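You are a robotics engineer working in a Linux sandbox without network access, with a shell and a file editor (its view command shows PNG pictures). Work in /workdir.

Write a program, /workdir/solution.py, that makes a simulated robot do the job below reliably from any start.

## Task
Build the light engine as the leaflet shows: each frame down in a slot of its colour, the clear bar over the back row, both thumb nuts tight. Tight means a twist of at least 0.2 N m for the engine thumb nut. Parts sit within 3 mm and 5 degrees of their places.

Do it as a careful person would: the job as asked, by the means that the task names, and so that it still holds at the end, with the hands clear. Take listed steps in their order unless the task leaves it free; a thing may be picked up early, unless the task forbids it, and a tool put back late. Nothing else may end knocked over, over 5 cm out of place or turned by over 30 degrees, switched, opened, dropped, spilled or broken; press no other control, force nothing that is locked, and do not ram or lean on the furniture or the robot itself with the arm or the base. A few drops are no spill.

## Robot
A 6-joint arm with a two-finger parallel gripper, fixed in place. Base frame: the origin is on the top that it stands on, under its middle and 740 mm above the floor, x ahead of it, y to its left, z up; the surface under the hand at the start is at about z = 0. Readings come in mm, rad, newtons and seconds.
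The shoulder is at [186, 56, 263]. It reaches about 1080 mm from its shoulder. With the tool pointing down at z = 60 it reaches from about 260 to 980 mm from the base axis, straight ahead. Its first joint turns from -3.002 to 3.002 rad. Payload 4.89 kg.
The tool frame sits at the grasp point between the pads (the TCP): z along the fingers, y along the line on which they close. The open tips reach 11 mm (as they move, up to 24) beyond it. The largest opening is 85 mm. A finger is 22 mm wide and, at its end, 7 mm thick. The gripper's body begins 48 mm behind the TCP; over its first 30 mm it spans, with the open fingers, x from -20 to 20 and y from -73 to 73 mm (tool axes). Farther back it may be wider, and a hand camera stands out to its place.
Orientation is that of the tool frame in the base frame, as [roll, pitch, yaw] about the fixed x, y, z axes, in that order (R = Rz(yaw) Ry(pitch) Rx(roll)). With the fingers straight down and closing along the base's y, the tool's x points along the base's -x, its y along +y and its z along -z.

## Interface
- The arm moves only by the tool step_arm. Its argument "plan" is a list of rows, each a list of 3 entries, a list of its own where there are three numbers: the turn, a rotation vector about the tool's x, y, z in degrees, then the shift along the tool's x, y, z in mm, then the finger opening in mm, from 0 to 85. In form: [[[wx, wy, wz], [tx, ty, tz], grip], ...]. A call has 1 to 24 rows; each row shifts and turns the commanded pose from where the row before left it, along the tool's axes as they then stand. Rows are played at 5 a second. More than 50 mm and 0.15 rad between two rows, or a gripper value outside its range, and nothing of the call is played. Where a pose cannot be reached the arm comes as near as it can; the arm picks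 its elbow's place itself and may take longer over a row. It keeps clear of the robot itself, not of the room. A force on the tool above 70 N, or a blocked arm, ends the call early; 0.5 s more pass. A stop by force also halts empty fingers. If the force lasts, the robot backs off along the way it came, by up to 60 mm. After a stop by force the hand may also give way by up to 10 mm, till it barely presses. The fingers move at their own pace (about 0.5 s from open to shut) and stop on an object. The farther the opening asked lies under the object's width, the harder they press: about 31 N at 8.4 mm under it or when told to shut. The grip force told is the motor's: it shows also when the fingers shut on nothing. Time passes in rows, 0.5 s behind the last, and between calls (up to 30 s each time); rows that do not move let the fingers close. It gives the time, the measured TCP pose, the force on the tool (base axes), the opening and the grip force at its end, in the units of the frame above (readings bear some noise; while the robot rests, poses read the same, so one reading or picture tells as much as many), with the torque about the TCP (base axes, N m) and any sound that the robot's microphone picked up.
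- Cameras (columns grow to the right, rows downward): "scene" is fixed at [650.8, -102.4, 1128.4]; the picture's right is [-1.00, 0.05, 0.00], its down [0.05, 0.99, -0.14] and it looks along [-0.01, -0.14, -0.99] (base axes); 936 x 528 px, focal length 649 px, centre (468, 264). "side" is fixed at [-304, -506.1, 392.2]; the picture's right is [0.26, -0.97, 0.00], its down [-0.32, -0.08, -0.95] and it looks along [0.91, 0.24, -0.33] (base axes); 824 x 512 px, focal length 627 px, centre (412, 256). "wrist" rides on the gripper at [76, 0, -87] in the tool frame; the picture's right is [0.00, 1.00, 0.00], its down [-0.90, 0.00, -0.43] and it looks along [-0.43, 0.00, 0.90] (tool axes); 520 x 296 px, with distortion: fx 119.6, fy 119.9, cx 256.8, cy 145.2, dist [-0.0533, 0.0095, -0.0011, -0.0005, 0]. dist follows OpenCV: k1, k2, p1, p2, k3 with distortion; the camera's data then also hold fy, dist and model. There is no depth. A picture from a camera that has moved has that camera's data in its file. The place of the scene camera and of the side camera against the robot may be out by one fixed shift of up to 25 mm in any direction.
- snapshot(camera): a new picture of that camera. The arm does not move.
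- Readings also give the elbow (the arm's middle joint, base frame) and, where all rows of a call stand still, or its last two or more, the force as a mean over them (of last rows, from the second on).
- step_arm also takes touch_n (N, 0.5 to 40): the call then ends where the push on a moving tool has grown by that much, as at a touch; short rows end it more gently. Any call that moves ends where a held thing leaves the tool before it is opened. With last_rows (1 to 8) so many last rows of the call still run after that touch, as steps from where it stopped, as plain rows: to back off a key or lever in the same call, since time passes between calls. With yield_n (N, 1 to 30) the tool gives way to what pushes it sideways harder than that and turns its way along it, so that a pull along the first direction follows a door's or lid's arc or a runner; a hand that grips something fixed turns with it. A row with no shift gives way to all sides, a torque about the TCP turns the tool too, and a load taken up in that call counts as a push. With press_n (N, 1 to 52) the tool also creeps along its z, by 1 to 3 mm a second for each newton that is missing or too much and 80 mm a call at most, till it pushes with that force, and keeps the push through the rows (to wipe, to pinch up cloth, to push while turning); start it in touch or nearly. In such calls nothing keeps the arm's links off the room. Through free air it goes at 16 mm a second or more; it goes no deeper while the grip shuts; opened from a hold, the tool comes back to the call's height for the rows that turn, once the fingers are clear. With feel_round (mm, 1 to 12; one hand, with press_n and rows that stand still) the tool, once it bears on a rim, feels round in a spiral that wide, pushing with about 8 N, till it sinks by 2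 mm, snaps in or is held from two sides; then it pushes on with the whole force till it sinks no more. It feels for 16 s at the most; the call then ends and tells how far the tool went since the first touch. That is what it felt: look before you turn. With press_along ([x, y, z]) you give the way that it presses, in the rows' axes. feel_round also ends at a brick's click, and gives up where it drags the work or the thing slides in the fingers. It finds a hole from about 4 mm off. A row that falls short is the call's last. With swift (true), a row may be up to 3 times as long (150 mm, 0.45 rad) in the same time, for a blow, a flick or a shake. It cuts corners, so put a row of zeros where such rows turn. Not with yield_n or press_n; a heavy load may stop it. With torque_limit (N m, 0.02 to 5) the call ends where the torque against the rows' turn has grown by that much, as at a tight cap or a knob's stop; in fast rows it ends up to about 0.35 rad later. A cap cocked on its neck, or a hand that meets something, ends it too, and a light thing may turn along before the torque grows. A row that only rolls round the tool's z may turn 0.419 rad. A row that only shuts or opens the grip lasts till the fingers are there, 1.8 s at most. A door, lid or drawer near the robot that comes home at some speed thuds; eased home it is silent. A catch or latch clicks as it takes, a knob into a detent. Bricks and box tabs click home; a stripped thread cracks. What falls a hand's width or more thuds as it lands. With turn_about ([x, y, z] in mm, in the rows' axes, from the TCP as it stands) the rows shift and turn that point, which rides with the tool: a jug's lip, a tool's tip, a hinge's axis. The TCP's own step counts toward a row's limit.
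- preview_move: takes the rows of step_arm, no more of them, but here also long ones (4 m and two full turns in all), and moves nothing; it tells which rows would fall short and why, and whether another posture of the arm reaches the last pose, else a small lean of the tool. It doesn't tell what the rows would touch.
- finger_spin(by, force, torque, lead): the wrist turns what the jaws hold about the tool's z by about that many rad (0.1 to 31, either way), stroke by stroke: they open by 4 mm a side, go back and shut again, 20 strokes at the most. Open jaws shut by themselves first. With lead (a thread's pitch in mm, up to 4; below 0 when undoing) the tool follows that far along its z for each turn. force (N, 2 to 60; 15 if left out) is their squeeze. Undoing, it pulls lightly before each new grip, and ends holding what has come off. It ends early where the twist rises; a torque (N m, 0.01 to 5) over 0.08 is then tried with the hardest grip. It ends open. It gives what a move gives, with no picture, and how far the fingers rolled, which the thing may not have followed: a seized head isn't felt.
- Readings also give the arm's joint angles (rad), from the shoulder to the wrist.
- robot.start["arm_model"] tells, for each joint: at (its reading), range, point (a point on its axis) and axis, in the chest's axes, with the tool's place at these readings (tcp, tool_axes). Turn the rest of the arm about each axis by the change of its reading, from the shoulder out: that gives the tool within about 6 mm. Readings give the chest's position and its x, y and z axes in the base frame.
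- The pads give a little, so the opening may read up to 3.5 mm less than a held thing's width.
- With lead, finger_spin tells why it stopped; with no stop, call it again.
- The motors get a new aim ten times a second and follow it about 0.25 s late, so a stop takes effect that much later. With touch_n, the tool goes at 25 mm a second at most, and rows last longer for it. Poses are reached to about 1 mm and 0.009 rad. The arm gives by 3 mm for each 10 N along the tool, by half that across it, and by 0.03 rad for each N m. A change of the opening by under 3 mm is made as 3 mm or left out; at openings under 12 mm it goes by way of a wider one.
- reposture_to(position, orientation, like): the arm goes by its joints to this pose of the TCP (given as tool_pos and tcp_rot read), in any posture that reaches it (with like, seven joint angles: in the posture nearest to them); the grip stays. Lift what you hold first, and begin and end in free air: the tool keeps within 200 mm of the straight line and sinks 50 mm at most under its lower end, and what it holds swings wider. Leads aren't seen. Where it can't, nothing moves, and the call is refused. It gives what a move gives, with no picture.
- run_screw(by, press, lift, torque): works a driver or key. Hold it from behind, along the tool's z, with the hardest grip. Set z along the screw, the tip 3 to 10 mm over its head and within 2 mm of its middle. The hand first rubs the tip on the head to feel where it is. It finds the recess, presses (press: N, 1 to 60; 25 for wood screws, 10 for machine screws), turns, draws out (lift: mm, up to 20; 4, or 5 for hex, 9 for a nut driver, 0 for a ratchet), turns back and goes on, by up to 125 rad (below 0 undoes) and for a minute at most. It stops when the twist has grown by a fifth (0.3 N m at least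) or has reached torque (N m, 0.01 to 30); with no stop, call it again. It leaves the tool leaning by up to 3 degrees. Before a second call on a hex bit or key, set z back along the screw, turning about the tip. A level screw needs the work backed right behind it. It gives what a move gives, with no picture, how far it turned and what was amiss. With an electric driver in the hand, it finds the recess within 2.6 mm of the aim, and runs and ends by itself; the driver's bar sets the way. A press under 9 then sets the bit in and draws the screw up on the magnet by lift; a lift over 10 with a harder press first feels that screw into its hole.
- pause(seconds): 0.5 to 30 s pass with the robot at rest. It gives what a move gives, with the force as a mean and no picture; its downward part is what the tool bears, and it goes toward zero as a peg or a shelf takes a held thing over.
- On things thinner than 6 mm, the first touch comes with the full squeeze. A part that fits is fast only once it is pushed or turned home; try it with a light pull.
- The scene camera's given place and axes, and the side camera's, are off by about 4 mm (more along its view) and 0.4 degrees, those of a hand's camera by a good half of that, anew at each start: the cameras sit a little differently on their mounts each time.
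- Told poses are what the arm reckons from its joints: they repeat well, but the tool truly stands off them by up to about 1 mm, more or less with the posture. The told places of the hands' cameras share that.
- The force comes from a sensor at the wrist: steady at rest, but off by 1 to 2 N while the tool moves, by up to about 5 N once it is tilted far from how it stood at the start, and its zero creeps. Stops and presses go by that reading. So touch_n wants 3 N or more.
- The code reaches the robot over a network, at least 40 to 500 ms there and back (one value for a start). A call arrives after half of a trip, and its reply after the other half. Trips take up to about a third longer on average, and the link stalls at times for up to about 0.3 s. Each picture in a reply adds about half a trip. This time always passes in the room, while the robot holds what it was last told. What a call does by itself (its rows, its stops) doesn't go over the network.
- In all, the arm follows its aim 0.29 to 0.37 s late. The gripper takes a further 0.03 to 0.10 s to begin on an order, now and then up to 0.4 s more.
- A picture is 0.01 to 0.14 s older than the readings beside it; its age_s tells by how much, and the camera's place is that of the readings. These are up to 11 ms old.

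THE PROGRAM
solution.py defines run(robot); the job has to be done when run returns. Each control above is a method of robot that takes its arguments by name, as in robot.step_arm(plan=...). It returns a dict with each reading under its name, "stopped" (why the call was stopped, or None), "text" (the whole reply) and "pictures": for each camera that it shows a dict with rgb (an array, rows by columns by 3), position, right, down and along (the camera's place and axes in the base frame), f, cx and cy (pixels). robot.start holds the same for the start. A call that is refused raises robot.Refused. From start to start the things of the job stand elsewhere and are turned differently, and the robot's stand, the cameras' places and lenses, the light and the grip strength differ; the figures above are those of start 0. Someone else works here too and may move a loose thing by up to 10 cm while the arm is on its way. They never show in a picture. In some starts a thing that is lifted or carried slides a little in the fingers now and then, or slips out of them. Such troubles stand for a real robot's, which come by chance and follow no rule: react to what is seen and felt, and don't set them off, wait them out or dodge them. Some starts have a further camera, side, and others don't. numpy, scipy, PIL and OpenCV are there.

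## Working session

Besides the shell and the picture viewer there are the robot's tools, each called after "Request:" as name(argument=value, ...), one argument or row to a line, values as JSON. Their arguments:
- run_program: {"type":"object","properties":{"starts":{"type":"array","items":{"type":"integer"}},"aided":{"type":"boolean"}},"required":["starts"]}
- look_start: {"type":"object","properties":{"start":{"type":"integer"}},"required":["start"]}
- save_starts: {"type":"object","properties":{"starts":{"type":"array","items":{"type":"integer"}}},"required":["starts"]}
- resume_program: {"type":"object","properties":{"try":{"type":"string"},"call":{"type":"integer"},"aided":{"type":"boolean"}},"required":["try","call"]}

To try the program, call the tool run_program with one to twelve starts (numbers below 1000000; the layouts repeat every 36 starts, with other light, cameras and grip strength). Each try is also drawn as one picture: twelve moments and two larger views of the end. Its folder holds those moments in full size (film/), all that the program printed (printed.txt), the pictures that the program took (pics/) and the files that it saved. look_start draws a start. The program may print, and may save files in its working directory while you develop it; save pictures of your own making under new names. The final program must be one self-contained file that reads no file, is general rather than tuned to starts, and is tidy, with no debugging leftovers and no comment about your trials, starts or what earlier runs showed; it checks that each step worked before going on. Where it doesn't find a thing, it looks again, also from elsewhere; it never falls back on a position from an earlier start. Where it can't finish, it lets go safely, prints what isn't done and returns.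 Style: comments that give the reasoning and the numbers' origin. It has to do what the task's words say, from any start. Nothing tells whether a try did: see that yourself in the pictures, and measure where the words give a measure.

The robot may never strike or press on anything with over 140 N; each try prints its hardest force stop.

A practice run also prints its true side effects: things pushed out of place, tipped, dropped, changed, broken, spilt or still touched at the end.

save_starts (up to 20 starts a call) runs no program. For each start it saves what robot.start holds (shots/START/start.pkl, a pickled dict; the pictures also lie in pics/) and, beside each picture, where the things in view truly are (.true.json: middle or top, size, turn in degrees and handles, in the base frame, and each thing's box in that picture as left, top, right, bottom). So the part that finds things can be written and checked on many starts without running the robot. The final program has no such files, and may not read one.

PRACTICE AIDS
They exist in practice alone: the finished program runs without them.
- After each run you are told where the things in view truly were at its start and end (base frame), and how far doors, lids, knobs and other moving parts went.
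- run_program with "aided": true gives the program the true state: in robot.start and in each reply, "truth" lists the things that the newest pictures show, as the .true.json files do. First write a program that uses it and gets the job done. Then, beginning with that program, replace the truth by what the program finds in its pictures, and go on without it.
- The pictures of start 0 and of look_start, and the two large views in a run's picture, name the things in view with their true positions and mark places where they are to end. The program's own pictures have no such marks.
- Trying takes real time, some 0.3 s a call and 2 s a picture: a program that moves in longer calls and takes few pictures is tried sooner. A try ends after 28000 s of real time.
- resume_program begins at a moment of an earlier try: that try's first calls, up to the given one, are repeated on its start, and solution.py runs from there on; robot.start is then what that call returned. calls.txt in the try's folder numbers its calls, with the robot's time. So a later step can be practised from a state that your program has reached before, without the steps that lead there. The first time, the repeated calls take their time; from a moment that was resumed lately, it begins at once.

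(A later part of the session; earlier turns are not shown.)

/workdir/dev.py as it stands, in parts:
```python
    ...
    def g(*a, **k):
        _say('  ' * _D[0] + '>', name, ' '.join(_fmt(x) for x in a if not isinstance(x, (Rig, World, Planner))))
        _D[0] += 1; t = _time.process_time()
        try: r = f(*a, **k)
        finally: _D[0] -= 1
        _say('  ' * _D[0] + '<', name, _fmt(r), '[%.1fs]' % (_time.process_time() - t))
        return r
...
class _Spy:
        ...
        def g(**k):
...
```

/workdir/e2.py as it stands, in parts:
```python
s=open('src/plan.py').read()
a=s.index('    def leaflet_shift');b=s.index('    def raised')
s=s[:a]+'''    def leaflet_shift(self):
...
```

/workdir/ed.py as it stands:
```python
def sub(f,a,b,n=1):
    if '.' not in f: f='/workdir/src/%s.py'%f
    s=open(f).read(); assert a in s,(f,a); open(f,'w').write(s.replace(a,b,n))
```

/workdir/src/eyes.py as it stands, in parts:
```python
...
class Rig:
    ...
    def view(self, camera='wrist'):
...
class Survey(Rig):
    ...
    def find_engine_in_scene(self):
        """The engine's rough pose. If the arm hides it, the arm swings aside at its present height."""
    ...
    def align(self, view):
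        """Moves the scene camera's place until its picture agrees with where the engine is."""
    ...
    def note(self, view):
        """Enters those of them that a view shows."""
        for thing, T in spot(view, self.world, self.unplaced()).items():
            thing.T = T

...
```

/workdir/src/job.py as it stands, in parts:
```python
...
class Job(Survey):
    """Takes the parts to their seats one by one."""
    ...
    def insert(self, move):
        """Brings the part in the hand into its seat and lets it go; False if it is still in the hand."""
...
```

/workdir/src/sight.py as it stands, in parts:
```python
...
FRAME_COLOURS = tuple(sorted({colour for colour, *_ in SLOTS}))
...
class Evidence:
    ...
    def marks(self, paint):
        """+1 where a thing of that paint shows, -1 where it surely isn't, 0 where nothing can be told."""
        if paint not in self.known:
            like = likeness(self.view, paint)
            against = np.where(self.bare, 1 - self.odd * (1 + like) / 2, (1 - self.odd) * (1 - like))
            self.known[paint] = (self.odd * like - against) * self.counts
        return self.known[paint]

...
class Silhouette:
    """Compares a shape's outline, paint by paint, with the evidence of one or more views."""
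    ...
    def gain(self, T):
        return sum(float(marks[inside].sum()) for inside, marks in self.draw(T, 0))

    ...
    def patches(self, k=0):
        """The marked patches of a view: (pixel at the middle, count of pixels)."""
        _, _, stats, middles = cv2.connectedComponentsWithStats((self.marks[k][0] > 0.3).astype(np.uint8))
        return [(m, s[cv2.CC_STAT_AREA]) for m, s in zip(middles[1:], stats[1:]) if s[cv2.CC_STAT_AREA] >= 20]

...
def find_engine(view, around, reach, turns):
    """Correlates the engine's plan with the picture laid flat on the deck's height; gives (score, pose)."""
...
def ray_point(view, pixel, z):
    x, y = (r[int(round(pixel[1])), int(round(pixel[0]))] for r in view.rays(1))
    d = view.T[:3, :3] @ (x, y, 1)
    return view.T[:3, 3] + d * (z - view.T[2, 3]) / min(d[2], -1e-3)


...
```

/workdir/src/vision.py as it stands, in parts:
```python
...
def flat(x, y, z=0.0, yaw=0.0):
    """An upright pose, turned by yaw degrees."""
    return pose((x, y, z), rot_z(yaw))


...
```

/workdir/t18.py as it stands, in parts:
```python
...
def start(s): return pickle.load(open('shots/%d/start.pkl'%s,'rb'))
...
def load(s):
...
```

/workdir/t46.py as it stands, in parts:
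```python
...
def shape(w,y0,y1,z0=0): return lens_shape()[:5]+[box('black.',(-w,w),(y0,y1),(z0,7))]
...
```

```bash
cd /workdir && cat src/models.py; cat runs/040_start68/printed.txt | head -20
```

```text
from vision import *

# ---------------------------------------------------------------------------------------------
# Shapes. Sizes are in mm, measured in the hand camera's pictures, by touch and by the jaws.
# A paint that ends in "." looks alike from all sides.
# ---------------------------------------------------------------------------------------------

DECK, GUIDE_TOP, POST_TOP, STUD_TOP, POST_X, BACK_ROW = 12.0, 33.0, 52.5, 71.0, 164.0, 76.0

# The slots in the leaflet's order: colour, x, y, and the turn of the frame's width. The engine's
# x points to the right and its y to the back, as seen from the side of its name plate.
SLOTS = [('red', -86, 0, 90), ('green', -52, 34, 0), ('blue', -18, 0, 90),
         ('brown', -128, 76, 45), ('brown', -128, 0, -45), ('brown', 24, 0, 45),
         ('yellow', 24, 76, 45), ('purple', -52, 76, 45),
         ('orange', -128, 38, 0), ('orange', -90, 76, 90),
         ('teal', 60, 76, 90), ('pink', 86, 76, 90), ('white', 112, 76, 90), ('white', 138, 76, 90)]
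PANELS = ('red', 'green', 'blue')    # these frames carry a ribbon on top
POCKETS = [flat(0, y, 6) for y in range(-108, 109, 36)]
ALONG_Y = rot([-np.pi / 2, 0, 0])


def channels(inner, outer, lip, gap, wall, top):
    """Two upright U-shaped guides that face each other along x."""
    z, solids = (DECK, top), []
    for s in (-1, 1):
        solids.append(box('guide.', (s * inner, s * outer), (-wall, wall), z))
        solids += [box('guide.', (s * lip, s * inner), (t * gap, t * wall), z) for t in (-1, 1)]
    return solids


def engine_shape():
    solids = [box('plate', (-178, 178), (-100, 102), (0, 4)), box('deck', (-174, 174), (-30, 100), (4, DECK)),
              box('deck', (-88, -16), (-96, -30), (4, DECK)), box('label.', (28, 138), (-77.5, -47), (0, 4.2))]
    for colour, x, y, turn in SLOTS:
        mark = [box(colour + '.', (-13.8, 13.8), (-6.1, 6.1), (7, DECK + 0.1))]
        solids += placed(flat(x, y, 0, turn), channels(19, 21.3, 14.6, 3.7, 6.1, GUIDE_TOP) + mark)
    solids += placed(flat(113, 0), channels(21, 23.3, 16.7, 6.7, 9, 30))
    solids += placed(flat(-52, 0), channels(15.8, 18.4, 7.7, 15.8, 18.4, 20))
    solids += placed(flat(-52, -36), channels(27, 29.6, 23.3, 3.5, 6.2, GUIDE_TOP))
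    for x in (-POST_X, POST_X):
        solids += [disc('guide.', x, BACK_ROW, (DECK, POST_TOP), 15), disc('stud', x, BACK_ROW, (POST_TOP, STUD_TOP), 5)]
    return solids


def rack_shape():
    solids = [box('rack', (-26, 26), (-126.5, 126.5), (0, 6))]
    solids += [box('wall', (s * 19.7, s * 22.2), (-126.5, 126.5), (6, 19)) for s in (-1, 1)]
    ends = [-126.5] + [P[1, 3] + s * 4.2 for P in POCKETS for s in (-1, 1)] + [126.5]
    return solids + [box('block', (-19.7, 19.7), ends[k:k + 2], (6, 18)) for k in range(0, 16, 2)]


def frame_shape(colour):
    solids = [box(colour, (-18, 18), (-3, 3), z) for z in ((1.3, 4.2), (30.3, 40))] + [box(colour, (-17, 17), (-2, 2), (0, 1.3))]
    solids += [box(colour, (s * 14, s * 18), (-3, 3), (4.2, 30.3)) for s in (-1, 1)]
    solids.append(box('pane.', (-14, 14), (-1, 1), (4.2, 30.3)))
    if colour in PANELS:
        solids.append(box('ribbon', (-9.5, 9.5), (-1, 1), (40, 50)))
    return solids


def lens_shape():
    rings = [((7.4, 25), 31.7), ((-7, 7.4), 36.5), ((-20, -7), 40.9), ((-31, -20), 39)]
    barrel = [disc('black.', 0, 0, y, diameter) for y, diameter in rings]
    foot = box('black.', (-5, 5), (-26, -13), (0, 6))
    return [box('flange', (-26, 26), (25, 31), (0, 48)), foot] + placed(pose((0, 0, 24), ALONG_Y), barrel)


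def fan_shape():
    label = placed(pose((0, 0, 20), ALONG_Y), [disc('label.', 0, 0, (-6.1, 0), 14)])
    return [box('black', (-20, 20), (-6, 6), (0, 40))] + label


def prism_shape():
    return [box('base', (-15, 15), (-15, 15), (1.5, 6)), box('base', (-14, 14), (-14, 14), (0, 1.5)),
            box('glass', (-14.3, 14.3), (-14.3, 14.3), (6, 33)), box('cap', (-14.6, 14.6), (-14.6, 14.6), (33, 34.4))]


def bar_shape():
    holes = [disc('hole.', x, 0, (0, 3.1), 6) for x in (-POST_X, POST_X)]
    return [box('clear', (-178, 178), (-19.4, 19.4), (0, 3)), box('handle', (-34.5, 34.5), (-7.5, 7.5), (3, 21))] + holes


def nut_shape():
    return [disc('brass', 0, 0, (9.5, 20), 25.6), disc('brass', 0, 0, (0, 9.5), 13), disc('hole.', 0, 0, (-0.1, 20.1), 5.4)]


# The leaflet is a board 306 mm high that leans back at 60 degrees from the front edge of a flat foot.
BOARD = pose(R=rot([np.radians(60), 0, 0]))
LEAFLET_FOOT = box('paper', (-212.5, 212.5), (0, 190), (0, 3))
# The tool on the middle of its top edge, with the fingers down along its two faces.
LEAFLET_GRIP = BOARD @ pose((0, 301, 2), np.array([[-1, 0, 0], [0, 0, -1], [0, -1, 0]]))


def leaflet_shape(thick=4.0):
    return placed(BOARD, [box('paper', (-212.5, 212.5), (0, 306), (-thick, 0))])


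def stand_shape():
    """The robot's plate with the drum under it, in the base frame."""
    return [box('stand', (-118, 158), (-215, 125), (60, 102)), disc('stand', 10, 0, (0, 60), 280)]


MAST = disc('stand', -82, -173, (100, 1300), 60)    # rises from the plate


def tip(opening):
    """How far the finger tips reach beyond the TCP: they swing on links 57 mm long."""
    return -32.7 + np.sqrt(57 ** 2 - (opening / 2 - 6) ** 2)


def strut(a, b, thick, wide):
    """A link of the gripper between two points (y, z) of the tool frame."""
    (y, z), (dy, dz) = np.add(a, b) / 2, np.subtract(b, a)
    return Solid('hand', pose((0, y, z), rot([np.arctan2(dz, dy), 0, 0])), (wide, np.hypot(dy, dz) + thick, thick))


def hand_shape(opening, shut=None):
    """The hand in the tool frame, the two pads first; with shut, the pads fill their way to that opening."""
    shut = opening if shut is None else shut
    y, z = opening / 2, tip(opening)
    solids = [box('hand', (-11, 11), (s * shut / 2, s * (y + 7.5)), (z - 38, tip(shut))) for s in (-1, 1)]
    for s in (-1, 1):
        knuckle, heel = (s * (y + 6.7), z - 44.3), (s * (y + 24.6), z - 50.8)
        solids += [strut((s * (y + 6), z - 19), (s * (y + 14), z - 42), 10, 15), strut(knuckle, heel, 12, 27),
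                   strut((s * 12.7, -77), knuckle, 12, 39), strut((s * (58 + y / 7), -62 - y * 0.55), heel, 15, 27)]
    return solids + [box('hand', (-31, 31), (-42, 42), (-145, -63)), box('hand', (30, 97), (-18, 18), (-120, -83)),
                     box('hand', (-64, -30), (-25, 25), (-125, -82))]


# ---------------------------------------------------------------------------------------------
# Kinds of part, and the ways in which the jaws can hold them.
# ---------------------------------------------------------------------------------------------

def turned(axis, count, about=(0, 0, 0)):
    return [pose(about, rot(np.multiply(axis, 2 * np.pi * k / count))) @ inv(pose(about)) for k in range(count)]


def rectangle(x, z):
    """Points 1 mm apart, so that their count is an area."""
    return np.array([(a, b) for a in np.arange(x[0] + 0.5, x[1]) for b in np.arange(z[0] + 0.5, z[1])])


class Pinch:
    """Two parallel faces of a part. T puts its y along the closing line, midway between them; the pads
    may bear on the points `bear` (x, z) and stay off `spare`. `area` (mm2) makes a sure hold, and
    `cost` ranks the pinches of one part."""

    def __init__(self, T, width, bear, area, cost=0.0, spare=None):
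        self.T, self.width, self.bear, self.area, self.cost, self.spare = T, width, bear, area, cost, spare


class Kind:
    """`turns` leave the part looking the same; `entry` is how deep it goes into its seat."""

    def __init__(self, name, solids, turns, entry, pinches):
        self.name, self.solids, self.turns, self.entry, self.pinches = name, solids, turns, entry, pinches
        self.hull = np.concatenate([outline(s) for s in solids])
        self.centre, self.size = (self.hull.min(0) + self.hull.max(0)) / 2, np.ptp(self.hull, axis=0)
        self.radius = np.linalg.norm(self.hull - self.centre, axis=1).max()
        self.facets = ConvexHull(self.hull).equations

    def lying(self, R, x, y):
        """The pose in which the part, turned by R, rests on the table with its middle over (x, y)."""
        middle = R @ self.centre
        return pose((x - middle[0], y - middle[1], -(self.hull @ R[2]).min()), R)

    def tipped(self, T):
        """T turned about the part's middle until that facet of its hull is level which lies under the middle."""
        normals, heights = self.facets[:, :3], -self.facets @ np.r_[self.centre, 1]
        down = normals[np.argmax(normals @ -T[2, :3] / heights)]
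        return self.turned_up(T, -down)

    def turned_up(self, T, axis):
        """T turned about the part's middle, by as little as it takes to make one of its directions point up."""
        return T @ pose(self.centre, Rotation.align_vectors(T[2, :3], axis)[0].as_matrix()) @ pose(-self.centre)

    def is_steady(self, R):
        """Turned by R, it takes a lean of 15 degrees or more to tip it over."""
        x, y, z = np.abs(R) @ self.size
        return min(x, y) > 0.27 * z

    def apart(self, A, B):
        """How far its points lie from each other in two poses (mm), turns that don't show aside."""
        return min(np.linalg.norm(apply(A @ S, self.hull) - apply(B, self.hull), axis=1).max() for S in self.turns)


ACROSS, UPRIGHT = rot_z(90), rot([np.pi / 2, 0, 0])
HALF_TURN = turned((0, 0, 1), 2)
# The six faces that a part can lie on, upright first and upside down last.
RESTS = [np.eye(3)] + [rot(np.multiply(axis, np.pi / 2)) for axis in ((1, 0, 0), (-1, 0, 0), (0, 1, 0), (0, -1, 0), (2, 0, 0))]


def frame_kind(colour):
    # Held by its edges, a frame shows its face to the hand camera. Held by its faces, the pads bear
    # on the rails, behind which the pane lies 2 mm deep.
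    face = rectangle((-18, 18), (0, 40))
    rails = face[(np.abs(face[:, 0]) > 14) | (np.abs(face[:, 1] - 17) > 13)]
    ribbon = rectangle((-11, 11), (-1, 1)) if colour in PANELS else None
    return Kind(colour, frame_shape(colour), HALF_TURN, GUIDE_TOP - DECK,
                [Pinch(pose(R=ACROSS), 36, rectangle((-3, 3), (0, 40)), 72), Pinch(pose(), 6, rails, 190, 0.5),
                 Pinch(pose((0, 0, 20), UPRIGHT), 40, rectangle((-18, 18), (-3, 3)), 72, 0.6, ribbon)])


def lens_kind():
    flange = rectangle((-26, 26), (0, 48))
    barrel = np.hypot(flange[:, 0], flange[:, 1] - 24) < 22
    rim = rectangle((-3, 3), (-24, 24))
    return Kind('lens', lens_shape(), [pose()], GUIDE_TOP - DECK,
                [Pinch(pose((0, 0, 24), ACROSS), 40, rectangle((-20, 7), (-7, 3)), 220),
                 Pinch(pose((0, 28, 0)), 6, flange[~barrel], 140, 1.0, flange[barrel]),
                 Pinch(pose((0, 28, 24), ACROSS), 52, rim, 90, 1.5),
                 Pinch(pose((0, 0, 22), rot([0, np.pi / 2, 0]) @ ACROSS), 44, rectangle((-22, -10), (-5, 5)), 120, 0.5)])


def fan_kind():
    return Kind('fan', fan_shape(), turned((0, 1, 0), 4, (0, 0, 20)), 30 - DECK,
                [Pinch(pose(R=ACROSS), 40, rectangle((-6, 6), (0, 40)), 140),
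                 Pinch(pose(), 12, rectangle((-20, 20), (0, 40)), 250, 0.3),
                 Pinch(pose((0, 0, 20), UPRIGHT), 40, rectangle((-20, 20), (-6, 6)), 140, 0.3)])


def prism_kind():
    return Kind('prism', prism_shape(), turned((0, 0, 1), 4), 20 - DECK,
                [Pinch(pose(), 30, rectangle((-15, 15), (0, 34)), 260),
                 Pinch(pose((0, 0, 17), UPRIGHT), 34, rectangle((-15, 15), (-15, 15)), 260, 0.5)])


def bar_kind():
    # It is carried by its handle; by the faces of its plate only when it has fallen onto its edge.
    return Kind('bar', bar_shape(), HALF_TURN, STUD_TOP - POST_TOP,
                [Pinch(pose(), 14, rectangle((-35, 35), (5, 22)), 330),
                 Pinch(pose((0, 0, 1.5), UPRIGHT), 3, rectangle((-178, 178), (-19, 19)), 170, 1.0, rectangle((-36, 36), (-9, 9)))])


# From its seat, the poses in which the bar stands on top of both studs or of either one.
BAR_PERCHES = [lifted(pose(), STUD_TOP - POST_TOP)] + [
    pose((x, 0, 0), rot([0, (STUD_TOP - POST_TOP) / (2 * x), 0])) @ pose((-x, 0, 0)) for x in (-POST_X, POST_X)]


def nut_kind():
    # It slips 8 mm over the stud's plain end before the thread takes it.
    return Kind('nut', nut_shape(), turned((0, 0, 1), 24), 8.0, [Pinch(pose(), 25, rectangle((-4, 4), (8, 20)), 85)])
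Not done, as the fan part does not go into its place; not fitted: fan, lens, bar, nut, nut; thumb nuts tight: 0 of 2.
```

```bash
cd /workdir && ls runs/040_start68 runs/040_start68/pics | head -20; wc -l runs/040_start68/calls.txt; tail -5 runs/040_start68/calls.txt | cut -c1-200; ls runs/040_start68/pics | wc -l; python3 - <<'E'
import json,glob
for f in sorted(glob.glob('runs/040_start68/pics/*.json'))[55:]:
    d=json.load(open(f))
    if 'wrist' in f:
        import numpy as np
        p=np.array(d['position']);a=np.array(d['along']);g=p-a*(p[2]-20)/a[2]
        print(f[-14:-5],p.round(0),g.round(0)[:2],end=' | ')
    else: print(f[-14:-5],end=' | ')
E
```

```text
runs/040_start68:
calls.txt
film
film.png
pics
printed.txt
solution.py

runs/040_start68/pics:
000_scene.json
000_scene.png
000_side.json
000_side.png
000_wrist.json
000_wrist.png
001_scene.json
001_scene.png
005_wrist.json
005_wrist.png
008_wrist.json
933 runs/040_start68/calls.txt
929 1612.2 s step_arm
930 1615.6 s step_arm
931 1617.1 s step_arm
932 1619.6 s step_arm
933 1619.8 s snapshot
302
303_wrist [ 216. -202.  189.] [ 209. -282.] | 314_wrist [ 346. -142.  198.] [ 407. -201.] | 321_wrist [ 346. -140.  196.] [ 405. -199.] | 327_wrist [ 207. -309.  189.] [ 199. -389.] | 340_wrist [ 323. -156.  199.] [ 322. -241.] | 346_wrist [ 323. -155.  195.] [ 323. -239.] | 353_wrist [ 175. -204.  210.] [ 211. -206.] | 365_wrist [ 359. -235.  218.] [ 361. -198.] | 372_wrist [ 361. -234.  216.] [ 360. -198.] | 378_wrist [ 723. -321.  191.] [ 736. -242.] | 390_wrist [ 436. -193.  199.] [ 521. -194.] | 396_wrist [ 434. -193.  194.] [ 517. -193.] | 402_wrist [ 706. -427.  190.] [ 719. -347.] | 414_wrist [ 460. -193.  198.] [ 546. -194.] | 421_wrist [ 461. -192.  196.] [ 544. -192.] | 428_wrist [ 717. -358.  190.] [ 728.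 -277.] | 440_wrist [ 488. -194.  199.] [ 573. -193.] | 446_wrist [ 487. -192.  196.] [ 571. -193.] | 453_wrist [ 712. -385.  189.] [ 700. -464.] | 465_wrist [ 514. -193.  199.] [ 599. -194.] | 473_wrist [ 514. -192.  196.] [ 596. -193.] | 479_wrist [ 821. -305.  180.] [ 885. -263.] | 488_wrist [ 816. -320.  144.] [ 898. -253.] | 493_wrist [ 937. -332.  144.] [ 870. -251.] | 500_wrist [ 869. -181.  144.] [ 886. -286.] | 507_wrist [ 859. -194.  176.] [ 883. -267.] | 511_wrist [ 879. -187.  145.] [ 868. -293.] | 516_wrist [ 863. -357.  144.] [ 873. -251.] | 528_wrist [ 863. -357.  144.] [ 872. -253.] | 534_wrist [ 948. -235.  144.] [ 853. -280.] | 539_wrist [ 799. -223.  144.] [ 886. -283.] | 548_wrist [ 827. -238.  198.] [ 908. -238.] | 559_wrist [ 865. -179.  144.] [ 884. -283.] | 564_wrist [ 816. -319.  144.] [ 896. -250.] | 571_wrist [ 965. -246.  144.] [ 860. -265.] | 579_wrist [ 907. -215.  188.] [ 880. -246.] | 589_wrist [ 908. -181.  144.] [ 873. -282.] | 595_wrist [ 795. -278.  144.] [ 900. -259.] | 600_wrist [ 934. -329.  143.] [ 866. -247.] | 608_wrist [ 835. -307.  192.] [ 895. -288.] | 620_wrist [ 858. -352.  144.] [ 883. -250.] | 626_wrist [ 961. -245.  144.] [ 860. -275.] | 631_wrist [ 816. -210.  144.] [ 893. -282.] | 638_wrist [ 876. -187.  172.] [ 884. -258.] | 648_wrist [ 886. -176.  144.] [ 877. -281.] | 653_wrist [ 801. -298.  145.] [ 897. -253.] | 658_wrist [ 915. -340.  144.] [ 871. -244.] | 667_wrist [ 868. -171.  156.] [ 892. -290.] | 670_wrist [ 886. -185.  144.] [ 875. -292.] | 676_wrist [ 868. -356.  145.] [ 879. -250.] | 687_wrist [ 892. -185.  144.] [ 873. -290.] | 692_wrist [ 797. -300.  144.] [ 896. -263.] | 697_wrist [ 944. -324.  145.] [ 862. -256.] | 707_wrist [ 866. -156.  138.] [ 896. -309.] | 716_wrist [ 897. -186.  145.] [ 874. -289.]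 | 721_wrist [ 796. -294.  145.] [ 898. -262.] | 726_wrist [ 940. -327.  145.] [ 863. -255.] | 736_wrist [ 858. -189.  171.] [ 895. -273.] | 741_wrist [ 884. -185.  145.] [ 876. -293.] | 746_wrist [ 872. -356.  146.] [ 879. -250.] | 757_wrist [ 884. -186.  144.] [ 876. -292.] | 762_wrist [ 800. -308.  144.] [ 896. -262.] | 768_wrist [ 915. -349.  144.] [ 868. -254.] | 777_wrist [ 853. -211.  186.] [ 893. -260.] | 782_wrist [ 879. -183.  144.] [ 876. -290.] | 787_wrist [ 963. -271.  144.] [ 857. -269.] | 793_wrist [ 800. -309.  144.] [ 894. -259.] | 802_wrist [ 815. -279.  196.] [ 902. -298.] | 812_wrist [ 843. -348.  143.] [ 883. -250.] | 818_wrist [ 960. -256.  144.] [ 855. -271.] | 823_wrist [ 823. -200.  144.] [ 888. -284.] | 826_wrist [ 885. -172.  185.] [ 874. -311.] | 832_wrist [ 883. -180.  176.] [ 879. -279.] | 840_wrist [ 887. -183.  145.] [ 876. -288.] | 846_wrist [ 801. -304.  144.] [ 897. -260.] | 851_wrist [ 915. -346.  144.] [ 870. -250.] | 858_wrist [ 835. -313.  200.] [ 891. -277.] | 866_wrist [ 863. -353.  144.] [ 881. -249.] | 872_wrist [ 958. -240.  144.] [ 858. -276.] | 877_wrist [ 812. -214.  144.] [ 893. -283.] | 886_wrist [ 846. -225.  196.] [ 892. -239.] | 897_wrist [ 870. -177.  143.] [ 878. -283.] | 902_wrist [ 806. -312.  144.] [ 893. -251.] | 908_wrist [ 962. -256.  144.] [ 857. -264.] | 917_wrist [ 832. -328.  181.] [ 886. -275.] | 928_wrist [ 857. -351.  145.] [ 875. -246.] | 934_wrist [ 951. -237.  144.] [ 852. -274.] | 939_wrist [ 805. -212.  144.] [ 887. -281.] | 947_wrist [ 847. -367.  142.] [ 899. -227.] | 951_wrist [ 868. -346.  146.] [ 875. -239.] | 956_wrist [ 878. -174.  146.] [ 871. -281.] | 968_wrist [ 880. -346.  143.] [ 872. -242.] | 974_wrist [ 944. -212.  144.] [ 857. -271.] | 979_wrist [ 796. -223.  144.] [ 892. -269.] | 986_scene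 | 993_scene | 
```

```bash
cd /workdir && cat src/plan.py
```

```text
from world import *
from arm import *

# ---------------------------------------------------------------------------------------------
# Choosing grips and routes.
# ---------------------------------------------------------------------------------------------

CRUISE = 60.0     # everything that moves keeps this height on its way: no loose part stands taller than 56 mm
LIFT = 45.0       # a part is drawn straight up by this much, out of any pocket and past its neighbours
ROOM = 10.0       # what the arm's links keep free round them, where they can
SHOULDER = 214.0  # the radius that the shoulder's far rim sweeps, whatever the hand does
STEEPEST = 68.0   # degrees that the hand can lean before its wrist comes too near the table
UP = pose((0, 0, LIFT))


class Grips:
    """Every way to hold a kind of part: the tool's pose G in the part's frame, the width between the
    pads and a cost."""

    def __init__(self, kind):
        rows = []
        for pinch in kind.pinches:
            weight = apply(inv(pinch.T), kind.centre)[[0, 2]]
            for turn in np.radians(np.arange(0, 360, 7.5)):
                axes = np.array([[np.cos(turn), np.sin(turn)], [np.sin(turn), -np.cos(turn)]])
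                (a, b), (a0, b0) = axes @ pinch.bear.T, axes @ weight
                sides, depths = a0 + np.arange(-24, 25, 3.0), b.min() + np.r_[3.5:7.5, 7.5:38:2]

                def under_pad(points, value=1.0):
                    a, b = axes @ points.T
                    return ((np.abs(a - sides[:, None]) < 11) * value) @ ((b < depths[:, None]) & (b > depths[:, None] - 37.5)).T

                area = under_pad(pinch.bear)
                mid_a, mid_b = (under_pad(pinch.bear, c) / np.maximum(area, 1) for c in (a, b))
                # A good hold is large, lies in the middle of the pad and near the part's own middle.
                cost = (pinch.cost + 3 * np.maximum(1 - area / pinch.area, 0) + 0.05 * np.abs(mid_a - sides[:, None])
                        + 0.03 * np.abs(mid_a - a0) + 0.01 * np.abs(mid_b - b0))
                usable = area > np.minimum(0.3 * pinch.area, 45)
                if pinch.spare is not None:
                    usable &= under_pad(pinch.spare) == 0
                frame = pinch.T @ pose(R=rot([0, np.pi - turn, 0]))
                for i, j in zip(*np.nonzero(usable & (cost < cost.min() + 3.2))):
                    G = frame @ pose((-sides[i], 0, depths[j] - tip(pinch.width)))
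                    rows += [(G @ S, pinch.width, cost[i, j]) for S in HALF_TURN]
        self.G, self.width, self.cost = (np.array(column) for column in zip(*rows))
        self.own = Boxes([(pose(), kind.solids)])
        # Grips of one width that agree to about 8 mm and 20 degrees make a family.
        traits = np.c_[np.round(3 * self.G[:, :3, 2]), np.round(self.G[:, :3, 3] / 8), self.width].astype(int)
        self.family = np.unique(traits, axis=0, return_inverse=True)[1].ravel()

    def widest(self, g):
        """By how much the jaws can open from a grip with no other piece of the part in the hand's way; 0 if not at all."""
        def is_clear(slack):
            return self.own.gaps(hand_boxes(self.width[g] + slack, self.width[g] + 2), self.G[g], 3).min() > 0.3
        return max(itertools.takewhile(is_clear, (6, 10, 14)), default=0)


@functools.lru_cache(None)
def grips_of(kind):
    return Grips(kind)


@functools.lru_cache(None)
def hand_boxes(opening, shut=None):
    return Boxes([(pose(), hand_shape(opening, shut))])


def tilt_of(T):
    """Degrees between the fingers and straight down."""
    return np.degrees(np.arccos(np.clip(-T[..., 2, 2], -1, 1)))


def lean_cost(tilt):
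    return 0.025 * tilt + 0.0004 * tilt ** 2


@functools.lru_cache(None)
def hand_points(width):
    """Points on the hand as it comes down round a part of that width, denser on the pads."""
    solids = hand_shape(width + 6, width)
    return np.concatenate([apply(s.T, (HULL if k < 2 else CORNERS) * s.half) for k, s in enumerate(solids)])


class Stance:
    """The hand round a part: tool pose, the opening with which it comes and goes, and a cost."""

    def __init__(self, T, opening, cost):
        self.T, self.opening, self.cost = T, opening, cost
        self.clear = None    # the pose from which it comes in a straight line, and to which it goes back


class Move:
    """One transfer: the grip G and its width, where it is taken and where it is let go."""

    def __init__(self, G, width, pick, place):
        self.G, self.width, self.pick, self.place = G, width, pick, place
        self.target = place.T @ inv(G)    # the part's pose at the end
        self.above = None                 # the tool pose from which it is aimed and lowered


class Obstacles(Boxes):
    """All that stands about. The leaflet's prop can't be seen, so for the hand the room behind it counts as filled."""

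    def __init__(self, bodies, leaflet):
        super().__init__(bodies + ([] if leaflet is None else [(leaflet, leaflet_shape(260))]))
        self.seen = Boxes(bodies)


class Planner:
    def __init__(self, world, kin):
        self.world, self.kin = world, kin
        self.start_afresh()

    def start_afresh(self, room=ROOM):
        self.barred = []    # tool poses that the robot has declined or where the hand met something
        self.room = room

    def obstacles(self, but=()):
        return Obstacles(self.world.bodies(but), self.world.leaflet.T)

    def arm_is_clear(self, T, obstacles):
        """The links beyond the shoulder keep off the mast, and their room from the table and from all that stands on it."""
        a, b, radius = (np.array(column) for column in zip(*self.kin.links(T)[3:]))
        X = a + (b - a) * np.linspace(0, 1, 15)[:, None, None]
        room = np.minimum(obstacles.seen.distances(X.reshape(-1, 3)).min(1).reshape(X.shape[:2]), X[..., 2]) - self.room
        return bool(np.all(np.minimum(room, np.linalg.norm((X - MAST.T[:3, 3])[..., :2], axis=2) - MAST.half[0]) > radius))

    def is_free(self, T, body, obstacles, margin=8.0, floor=CRUISE - 4):
        return (self.kin.reaches(T) and body.heights(T).min() > floor and obstacles.gaps(body, T, margin + 1).min() > margin
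                and self.arm_is_clear(T, obstacles))

    def is_open(self, T, obstacles):
        """The arm gets there and LIFT above it, and nothing within 20 mm and 10 degrees is barred."""
        return (self.kin.reaches(T) and self.kin.reaches(lifted(T, LIFT)) and self.arm_is_clear(T, obstacles) and not any(
            np.linalg.norm(T[:3, 3] - B[:3, 3]) < 20 and np.trace(T[:3, :3].T @ B[:3, :3]) > 2.97 for B in self.barred))

    def stance(self, T, width, widest, obstacles, exits=(UP,)):
        """How the hand fits round a part with the tool at T, coming along one of the exits; None if it doesn't."""
        best = None
        for slack in range(6, widest + 1, 4):
            jaws = hand_boxes(width + slack, width)
            # The table's height is known better than the places of the things on it.
            gap = min(obstacles.gaps(jaws, T, 6).min(), 2 * jaws.heights(T).min() + 0.5)
            if gap < 1.5:
                break
            cost = 0.06 * (6 - min(gap, 6)) ** 2 + 0.01 * (14 - slack) ** 2
            if best is None or cost < best.cost:
                best = Stance(T, width + slack, cost)
        if best is None or not self.is_open(T, obstacles):
            return None
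        best.cost += lean_cost(tilt_of(T))
        ways = (E for E in exits if self.kin.reaches(E @ T) and self.gap_along(E, T, hand_boxes(best.opening), obstacles) > 1.5)
        best.clear = next((E @ T for E in ways), None)
        return None if best.clear is None else best

    def gap_along(self, E, T, body, obstacles):
        """The least gap that a body keeps as it is shifted from T by E, and then lifted on."""
        way = [pose(f * E[:3, 3]) @ T for f in (0.2, 0.45, 0.7, 1)] + [lifted(E @ T, 35)]
        return min(obstacles.gaps(body, P, 3).min() for P in way)

    def exits(self, part, obstacles):
        """The shifts by which a part is best drawn from where it lies: straight up, unless it would catch on something."""
        seat = self.world.engine.T @ part.seat
        if part.kind.apart(part.T, lifted(seat, part.T[2, 3] - seat[2, 3])) < 12:
            return [UP]    # the only way off studs and out of guides
        slants = [UP] + [pose(rot_z(yaw) @ (aside, 0, LIFT)) for aside in (20, 45) for yaw in range(0, 360, 45)]
        gaps = np.minimum([self.gap_along(E, part.T, grips_of(part.kind).own, obstacles) for E in slants], 0.6)
        return [slants[k] for k in np.argsort(-gaps, kind='stable')[:5] if gaps[k] > gaps.max() - 1]

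    def stances(self, poses, now, *how):
        """Up to three stances among tool poses, tried in the order of how little the wrist has to roll."""
        roll = self.kin.to_wrist(now)[5]
        poses = sorted(poses, key=lambda T: abs(self.kin.to_wrist(T)[5] - roll) + lean_cost(tilt_of(T)))
        tries = (self.stance(T, *how) for T in poses[:16])
        return list(itertools.islice(filter(None, tries), 3))

    def sift(self, part, poses, steepest, among=True):
        """A quick test of the grips for each pose of a part, against the heights of what stands round
        it: the cost of the hand's lean, or infinity where the hand can't come down."""
        grips, poses = grips_of(part.kind), np.array([T @ S for T in poses for S in part.kind.turns])
        poses = poses[np.unique(np.round(poses, 3) + 0.0, axis=0, return_index=True)[1]]
        lo, hi = poses[:, :2, 3].min(0) - 170, poses[:, :2, 3].max(0) + 170
        top = skyline(self.world.bodies([part]), np.dstack(np.meshgrid(*map(np.arange, lo, hi, (2, 2)), indexing='ij')))
        costs = np.full((len(poses), len(grips.G)), np.inf)
        for row, T in zip(costs, poses):
            tilts = np.degrees(np.arccos(np.clip(-grips.G[:, :3, 2] @ T[2, :3], -1, 1)))
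            for width in set(grips.width):
                chosen = np.flatnonzero((tilts < steepest) & (grips.width == width) & among)
                tools = T @ grips.G[chosen]
                X = hand_points(width) @ tools[:, :3, :3].transpose(0, 2, 1) + tools[:, None, :3, 3]
                i, j = np.moveaxis(np.clip((X[..., :2] - lo) / 2 + 0.5, 0, np.array(top.shape) - 1).astype(int), -1, 0)
                chosen = chosen[np.all(X[..., 2] > top[i, j] + 0.5, axis=1)]
                row[chosen] = lean_cost(tilts[chosen])
        return poses, costs

    def transfer(self, part, goals, now, steepest):
        """The best Move that takes a part from where it lies to one of the goal poses, where the hand
        may lean by `steepest` degrees; None if there is none."""
        grips, obstacles = grips_of(part.kind), self.obstacles([part])
        starts, ups = self.sift(part, [part.T], STEEPEST)
        ends, downs = self.sift(part, goals, steepest, np.isfinite(ups).any(0))
        bound = grips.cost + ups.min(0) + downs.min(0)
        best, least, budget, known, exits = None, np.inf, 800, {}, self.exits(part, obstacles)
        misses = np.zeros(grips.family.max() + 1)

        def is_open(T):
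            """Remembered for like poses, since many grips differ by a few mm only."""
            key = np.round(T[:3] * (20, 20, 20, 1 / 15)).astype(int).tobytes()
            if key not in known:
                known[key] = self.is_open(T, obstacles)
            return known[key]

        for g in np.argsort(bound):
            if bound[g] >= least - 0.02 or budget <= 0:
                break
            # Where the hand has no room for a few of a family, the time is better spent on other families.
            if misses[grips.family[g]] >= 6:
                continue
            G, width = grips.G[g], grips.width[g]
            picks = list(filter(is_open, starts[np.isfinite(ups[:, g])] @ G))
            places = picks and list(filter(is_open, ends[np.isfinite(downs[:, g])] @ G))
            if places:
                budget -= 1 if best is None else 6
                widest = grips.widest(g)
                picks = self.stances(picks, now, width, widest, obstacles, exits)
                places = picks and self.stances(places, picks[0].T, width, widest, obstacles)
            misses[grips.family[g]] += not places
            for pick, place in itertools.product(picks, places):
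                rolls = [self.kin.to_wrist(T)[5] for T in (now, pick.T, place.T)]
                cost = grips.cost[g] + pick.cost + place.cost + 0.02 * np.abs(np.diff(rolls)).sum()
                if cost < least:
                    best, least = Move(inv(part.T) @ pick.T, width, pick, place), cost
        return best

    def drag(self, part):
        """How the shut fingers can press on a part and draw it, by 40 mm at most, to where most grips
        have room: the tool's pose on it and the shift. None if there is no way."""
        obstacles, own, middle = self.obstacles([part]), grips_of(part.kind).own, part.middle()[:2]

        def gap(shift):
            return obstacles.gaps(own, pose(shift) @ lifted(part.T, 2), 1).min()

        def grips_with_room(shift):
            return np.isfinite(self.sift(part, [pose(shift) @ part.T], STEEPEST)[1]).sum()

        rays = ([rot_z(yaw) @ (d, 0, 0) for d in range(4, 41, 4)] for yaw in range(0, 360, 20))
        least = gap((0, 0, 0)) - 1
        shifts = [shift for ray in rays for shift in list(itertools.takewhile(lambda s: gap(s) > least, ray))[1::4]]
        top = skyline([(part.T, part.solids)], middle[None])[0]
        tools = [hand((*middle, top + tip(0)), yaw) for yaw in range(0, 360, 30)]
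        for shift, T in itertools.product(sorted(shifts, key=grips_with_room, reverse=True), tools):
            if all(self.stance(pose(f * shift) @ T, 0, 6, obstacles) for f in (0, 0.5, 1)):
                return T, shift
        return None

    def lies_free(self, part):
        """A part rests on the table alone: flat on a face, or in any way with nothing near it to lean on."""
        room = self.obstacles([part]).gaps(grips_of(part.kind).own, part.T).min()
        return apply(part.T, part.kind.hull)[:, 2].min() < 2 and (np.abs(part.T[2, :3]).max() > 0.97 or room > 5)

    def free_spots(self, part, near):
        """Places (x, y) on the bare table, well within reach, with most room round them and not far to go."""
        world = self.world
        X = np.dstack(np.meshgrid(*map(np.arange, world.bench.min(0), world.bench.max(0), (30, 30)), [0.0])).reshape(-1, 3)
        out = np.linalg.norm((X - self.kin.base)[:, :2], axis=1)
        X = X[world.on_bench(X, 60) & (out > 400) & (out < 740)]
        room = self.obstacles([part]).distances(X + (0, 0, 15)).min(1)
        cost = (np.linalg.norm(X - near, axis=1) + np.linalg.norm(X - world.engine.T[:3, 3], axis=1)
                - 15 * np.minimum(room, part.kind.radius + 80))
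        spots = []
        for p in X[np.argsort(cost), :2]:
            if len(spots) < 3 and all(np.linalg.norm(p - q) > 120 for q in spots):
                spots.append(p)
        return spots

    def table_poses(self, part, rests):
        """Poses in which a part lies on one of the rests at a free spot, 25 mm or more from all else."""
        obstacles, own, spots = self.obstacles([part]), grips_of(part.kind).own, self.free_spots(part, part.middle())
        poses = [part.kind.lying(rot_z(yaw) @ R, *p) for p in spots for R in rests for yaw in range(0, 360, 45)]
        return [T for T in poses if obstacles.gaps(own, T, 26).min() > 25]

    def half_way(self, part):
        """The poses on a part's other steady faces from which the arm can set it upright in one move."""
        grips, obstacles, found = grips_of(part.kind), self.obstacles([part]), []
        poses, uprights = self.table_poses(part, [R for R in RESTS[1:] if part.kind.is_steady(R)]), self.table_poses(part, RESTS[:1])
        if poses and uprights:
            down = self.sift(part, uprights[:1], STEEPEST)[1].min(0)
            for T, up in zip(*self.sift(part, poses, STEEPEST, np.isfinite(down))):
                cost = grips.cost + up + down
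                if any(np.isfinite(cost[g]) and self.is_open(T @ grips.G[g], obstacles) for g in np.argsort(cost)[:6]):
                    found.append(T)
        return found

    def crowds_shoulder(self, T, margin=8.0):
        """Whether a leaflet at T may stand in the shoulder's way; its place is known to about 8 mm."""
        return T is not None and Boxes([(T, leaflet_shape())]).distances(self.kin.base[None]).min() < SHOULDER + margin

    def leaflet_shift(self):
        """A slide, sideways and a little back, that takes the leaflet well out of the shoulder's way. It is
        short, and leaves the hand some room round the other things. None if there is none."""
        world, T, found = self.world, self.world.leaflet.T, []
        own, others = Boxes([(pose(), leaflet_shape() + [LEAFLET_FOOT])]), Boxes(world.bodies([world.leaflet, world.stand]))
        for d, yaw in itertools.product(range(10, 131, 10), (0, 20, 40, 140, 160, 180)):
            shift = T[:3, :3] @ rot_z(yaw) @ (d, 0, 0)
            half_way, end = (others.gaps(own, pose(f * shift) @ T, 40).min() for f in (0.5, 1))
            if min(half_way, end) > 8 and not self.crowds_shoulder(pose(shift) @ T, 20):
                found.append((d - 2 * end, shift))
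        return min(found, key=lambda f: f[0], default=(0, None))[1]

    def raised(self, T, body, height, pull=0):
        """T lifted until the body's lowest point has that height, and drawn towards the middle of the
        arm's range (560 mm out) by `pull`, or by as much more as brings it within reach."""
        T = lifted(T, max(0.0, height - body.heights(T).min()))
        out = np.r_[(T[:3, 3] - self.kin.base)[:2], 0]
        far = np.linalg.norm(out)
        tries = (pose(out / far * np.clip(560 - far, -d, d)) @ T for d in range(pull, 260, 10))
        return next((P for P in tries if self.kin.reaches(P)), T)

    def route(self, A, B, body, obstacles):
        """The corners of the lowest clear way from A to B: up, across and down. None if there is none."""
        def is_clear(P, Q, *limits):
            return all(self.is_free(T, body, obstacles, *limits) for T in self.kin.way(P, Q, 12, 0.08))

        if is_clear(A, B):
            return [B]
        for height, pull in sorted(itertools.product(CRUISE + np.arange(0, 330, 15), (0, 50, 100)), key=lambda t: t[0] + 1.4 * t[1]):
            a, b = self.raised(A, body, height, pull), self.raised(B, body, height, pull)
            if self.is_free(a, body, obstacles) and is_clear(a, b) and is_clear(A, a, 0.5, 0) and is_clear(b, B, 0.5, 0):
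                return [a, b, B]
        return None
```

```bash
cd /workdir && python3 - <<'E'
from ed import sub
sub('sight', '''    """Looks for things that stand upright on the bare table; the best match takes its patch, then the
    next best. Gives their poses. True matches share 0.7 or more of their outline with the marks."""
''', '''    """Looks for things that stand upright on the bare table; the best match takes its patch, then the
    next best. Gives their poses. True matches share 0.7 or more of their outline with the marks. A piece
    of a big thing can pass for a small one, such as the lens's barrel for the fan, so size counts too."""
''')
sub('sight', '''            shape = Silhouette(solids, [evidence])
            for pixel, count in shape.patches():
''', '''            shape, matches = Silhouette(solids, [evidence]), []
            for pixel, count in shape.patches():
''')
sub('sight', '''                if key in tried:
                    offers.append((*tried[key], thing, solids))
        share, T, thing, solids = max(offers, key=lambda offer: offer[0], default=(0, None, None, None))
        if share < 0.68:
            break
        found[thing] = T
''', '''                if key in tried:
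                    matches.append(tried[key])
            share, T = max(matches, key=lambda match: match[0], default=(0, None))
            if share > 0.68:
                offers.append((share * max(shape.gain(T), 0) ** 0.4, T, thing, solids))
        if not offers:
            break
        _, T, thing, solids = max(offers, key=lambda offer: offer[0])
        found[thing] = T
''')
E
cat > u20.py <<'E'
import sys,os
src=sys.argv[1]
sys.path.insert(0,src)
import glob,pickle,json,time
from job import *
cv2.setNumThreads(1)
class Fake:
    def snapshot(s,camera): return {'pictures':{camera:s.start['pictures'][camera]}}
NAME={'prism':'prism','fan':'fan','lens':'projection','bar':'bar','nut':'nut','rack':'rack'}
for n in sorted(int(x) for x in os.listdir('shots')):
    f=Fake();f.start=pickle.load(open('shots/%d/start.pkl'%n,'rb'));j=Job(f);w=j.world
    tr=json.load(open('shots/%d/pics/000_scene.true.json'%n))['things']
    v=j.view('scene');score,T=find_engine(v,flat(*ray_point(v,v.c,0)[:2]),400,range(0,360,4))
    if score<0.6: print(n,'no engine');continue
    v=j.find_engine_in_scene();j.align(v)
    if w.leaflet.T is not None: pass
    j.note(v);out=[]
    th=[t for t in w.racks+w.parts if t.name not in FRAME_COLOURS]
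    pairs=[]
    for t in th:
        if t.T is None: out.append(t.name+':-');continue
        c=[x for x in tr if NAME[t.name] in x['name']]
        if not c: out.append(t.name+':?');continue
        m=t.T[:2,3];x=min(c,key=lambda x:np.linalg.norm(m-x['centre'][:2]));pairs.append((t.name,m-x['centre'][:2]))
    med=np.median([d for _,d in pairs],0)
    print(n,' '.join(out),' '.join('%s:WRONG%.0f'%(a,np.linalg.norm(d-med)) for a,d in pairs if np.linalg.norm(d-med)>14),flush=True)
E
python3 -c "
import json;d=json.load(open('shots/5/pics/000_scene.true.json'));print(sorted({t['name'] for t in d['things']}))"
export OMP_NUM_THREADS=1 OPENBLAS_NUM_THREADS=1; (timeout 500 python3 u20.py /workdir/src > new20.txt 2>&1 &) ; timeout 500 python3 u20.py /workdir/old/src_b > old20.txt 2>&1; sleep 5; paste -d'|' old20.txt new20.txt
```

```text
['blue picture panel', 'combining prism', 'condenser lens', 'flanged zoom lens', 'fold mirror', 'green picture panel', 'lens array', 'polarising plate', 'purple dichroic mirror', 'red picture panel', 'relay lens', 'yellow dichroic mirror']
0 rack:? rack:? fan:- lens:- bar:? nut:? nut:? |0 rack:? rack:? fan:- lens:- bar:? nut:? nut:? 
1 rack:? rack:- fan:? lens:? bar:? nut:- nut:- |1 rack:? rack:- fan:? lens:? bar:? nut:- nut:- 
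2 rack:? rack:? fan:- lens:? bar:? nut:? nut:? |2 rack:? rack:? fan:- lens:? bar:? nut:? nut:? 
3 rack:? rack:? fan:? lens:? bar:? nut:? nut:? |3 rack:? rack:? fan:? lens:? bar:? nut:? nut:? 
5 rack:? rack:? fan:? lens:? bar:? nut:? nut:? |5 rack:? rack:? fan:? lens:? bar:? nut:? nut:? 
6 rack:? rack:? fan:? lens:? bar:? nut:? nut:? |6 rack:? rack:? fan:? lens:? bar:? nut:? nut:? 
7 rack:? rack:? fan:? lens:? bar:? nut:? nut:? |7 rack:? rack:? fan:? lens:? bar:? nut:? nut:? 
8 rack:? rack:? fan:? lens:? bar:? nut:? nut:? |8 rack:? rack:? fan:? lens:? bar:? nut:? nut:? 
9 rack:? rack:? fan:? lens:? bar:? nut:? nut:? |9 rack:? rack:? fan:? lens:? bar:? nut:? nut:? 
numpy/_core/fromnumeric.py:3860: RuntimeWarning: Mean of empty slice.|
numpy/_core/fromnumeric.py:3860: RuntimeWarning: Mean of empty slice.
  return _methods._mean(a, axis=axis, dtype=dtype,|  return _methods._mean(a, axis=axis, dtype=dtype,
numpy/_core/_methods.py:144: RuntimeWarning: invalid value encountered in scalar divide|
numpy/_core/_methods.py:144: RuntimeWarning: invalid value encountered in scalar divide
  ret = ret.dtype.type(ret / rcount)|  ret = ret.dtype.type(ret / rcount)
10 rack:? rack:? prism:- fan:? lens:? bar:? nut:? nut:- |10 rack:? rack:? prism:- fan:? lens:? bar:? nut:? nut:- 
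11 rack:? rack:? fan:? lens:? bar:? nut:? nut:? |11 rack:? rack:? fan:? lens:? bar:? nut:? nut:? 
12 rack:? rack:? fan:? lens:? bar:? nut:? nut:? |12 rack:? rack:? fan:? lens:? bar:? nut:? nut:? 
13 rack:? rack:? fan:? lens:- bar:? nut:? nut:? |13 rack:? rack:? fan:? lens:- bar:? nut:? nut:? 
14 rack:? rack:? fan:? lens:? bar:? nut:? nut:? |14 rack:? rack:? fan:? lens:? bar:? nut:? nut:? 
15 rack:? rack:? fan:? lens:? bar:? nut:? nut:? |15 rack:? rack:? fan:? lens:? bar:? nut:? nut:? 
16 rack:? rack:? prism:- fan:? lens:? bar:? nut:? nut:? |16 rack:? rack:? prism:- fan:? lens:? bar:? nut:? nut:? 
17 rack:? rack:? fan:? lens:? bar:? nut:? nut:? |17 rack:? rack:? fan:? lens:? bar:? nut:? nut:? 
18 rack:? rack:? fan:? lens:? bar:? nut:? nut:? |18 rack:? rack:? fan:? lens:? bar:? nut:? nut:? 
19 rack:? rack:? fan:? lens:? bar:? nut:? nut:? |19 rack:? rack:? fan:? lens:? bar:? nut:? nut:? 
20 rack:? rack:? fan:? lens:? bar:? nut:? nut:? |20 rack:? rack:? fan:? lens:? bar:? nut:? nut:? 
21 rack:? rack:? fan:? lens:? bar:? nut:? nut:? |21 rack:? rack:? fan:? lens:? bar:? nut:? nut:? 
22 rack:? rack:? fan:? lens:? bar:? nut:? nut:? |22 rack:? rack:? fan:? lens:? bar:? nut:? nut:? 
23 rack:? rack:? fan:? lens:? bar:? nut:? nut:- |23 rack:? rack:? fan:? lens:? bar:? nut:? nut:- 
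24 rack:? rack:? fan:? lens:? bar:? nut:? nut:? |24 rack:? rack:? fan:? lens:? bar:? nut:? nut:? 
25 rack:? rack:? fan:? lens:? bar:? nut:? nut:? |25 rack:? rack:? fan:? lens:? bar:? nut:? nut:? 
26 rack:? rack:? fan:? lens:? bar:? nut:? nut:? |26 rack:? rack:? fan:? lens:? bar:? nut:? nut:? 
27 rack:? rack:? fan:? lens:? bar:? nut:? nut:? |27 rack:? rack:? fan:? lens:? bar:? nut:? nut:? 
28 rack:? rack:? fan:? lens:? bar:? nut:? nut:? |28 rack:? rack:? fan:? lens:? bar:? nut:? nut:? 
29 rack:? rack:? fan:? lens:? bar:? nut:? nut:- |29 rack:? rack:? fan:? lens:? bar:? nut:? nut:- 
30 rack:? rack:? fan:? lens:? bar:? nut:? nut:? |30 rack:? rack:? fan:? lens:? bar:? nut:? nut:? 
31 rack:? rack:? fan:? lens:? bar:? nut:? nut:? |31 rack:? rack:? fan:? lens:? bar:? nut:? nut:? 
32 rack:? rack:? fan:? lens:? bar:? nut:? nut:? |32 rack:? rack:? fan:? lens:? bar:? nut:? nut:? 
33 rack:? rack:? fan:? lens:? bar:? nut:? nut:? |33 rack:? rack:? fan:? lens:? bar:? nut:? nut:? 
34 rack:? rack:? fan:? lens:? bar:? nut:? nut:? |34 rack:? rack:? fan:? lens:? bar:? nut:? nut:? 
|35 rack:? rack:? fan:? lens:? bar:? nut:? nut:? 
|36 rack:? rack:? fan:? lens:? bar:? nut:? nut:? bash: 16675 Killed                     timeout 500 python3 u20.py /workdir/old/src_b > old20.txt 2>&1
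```

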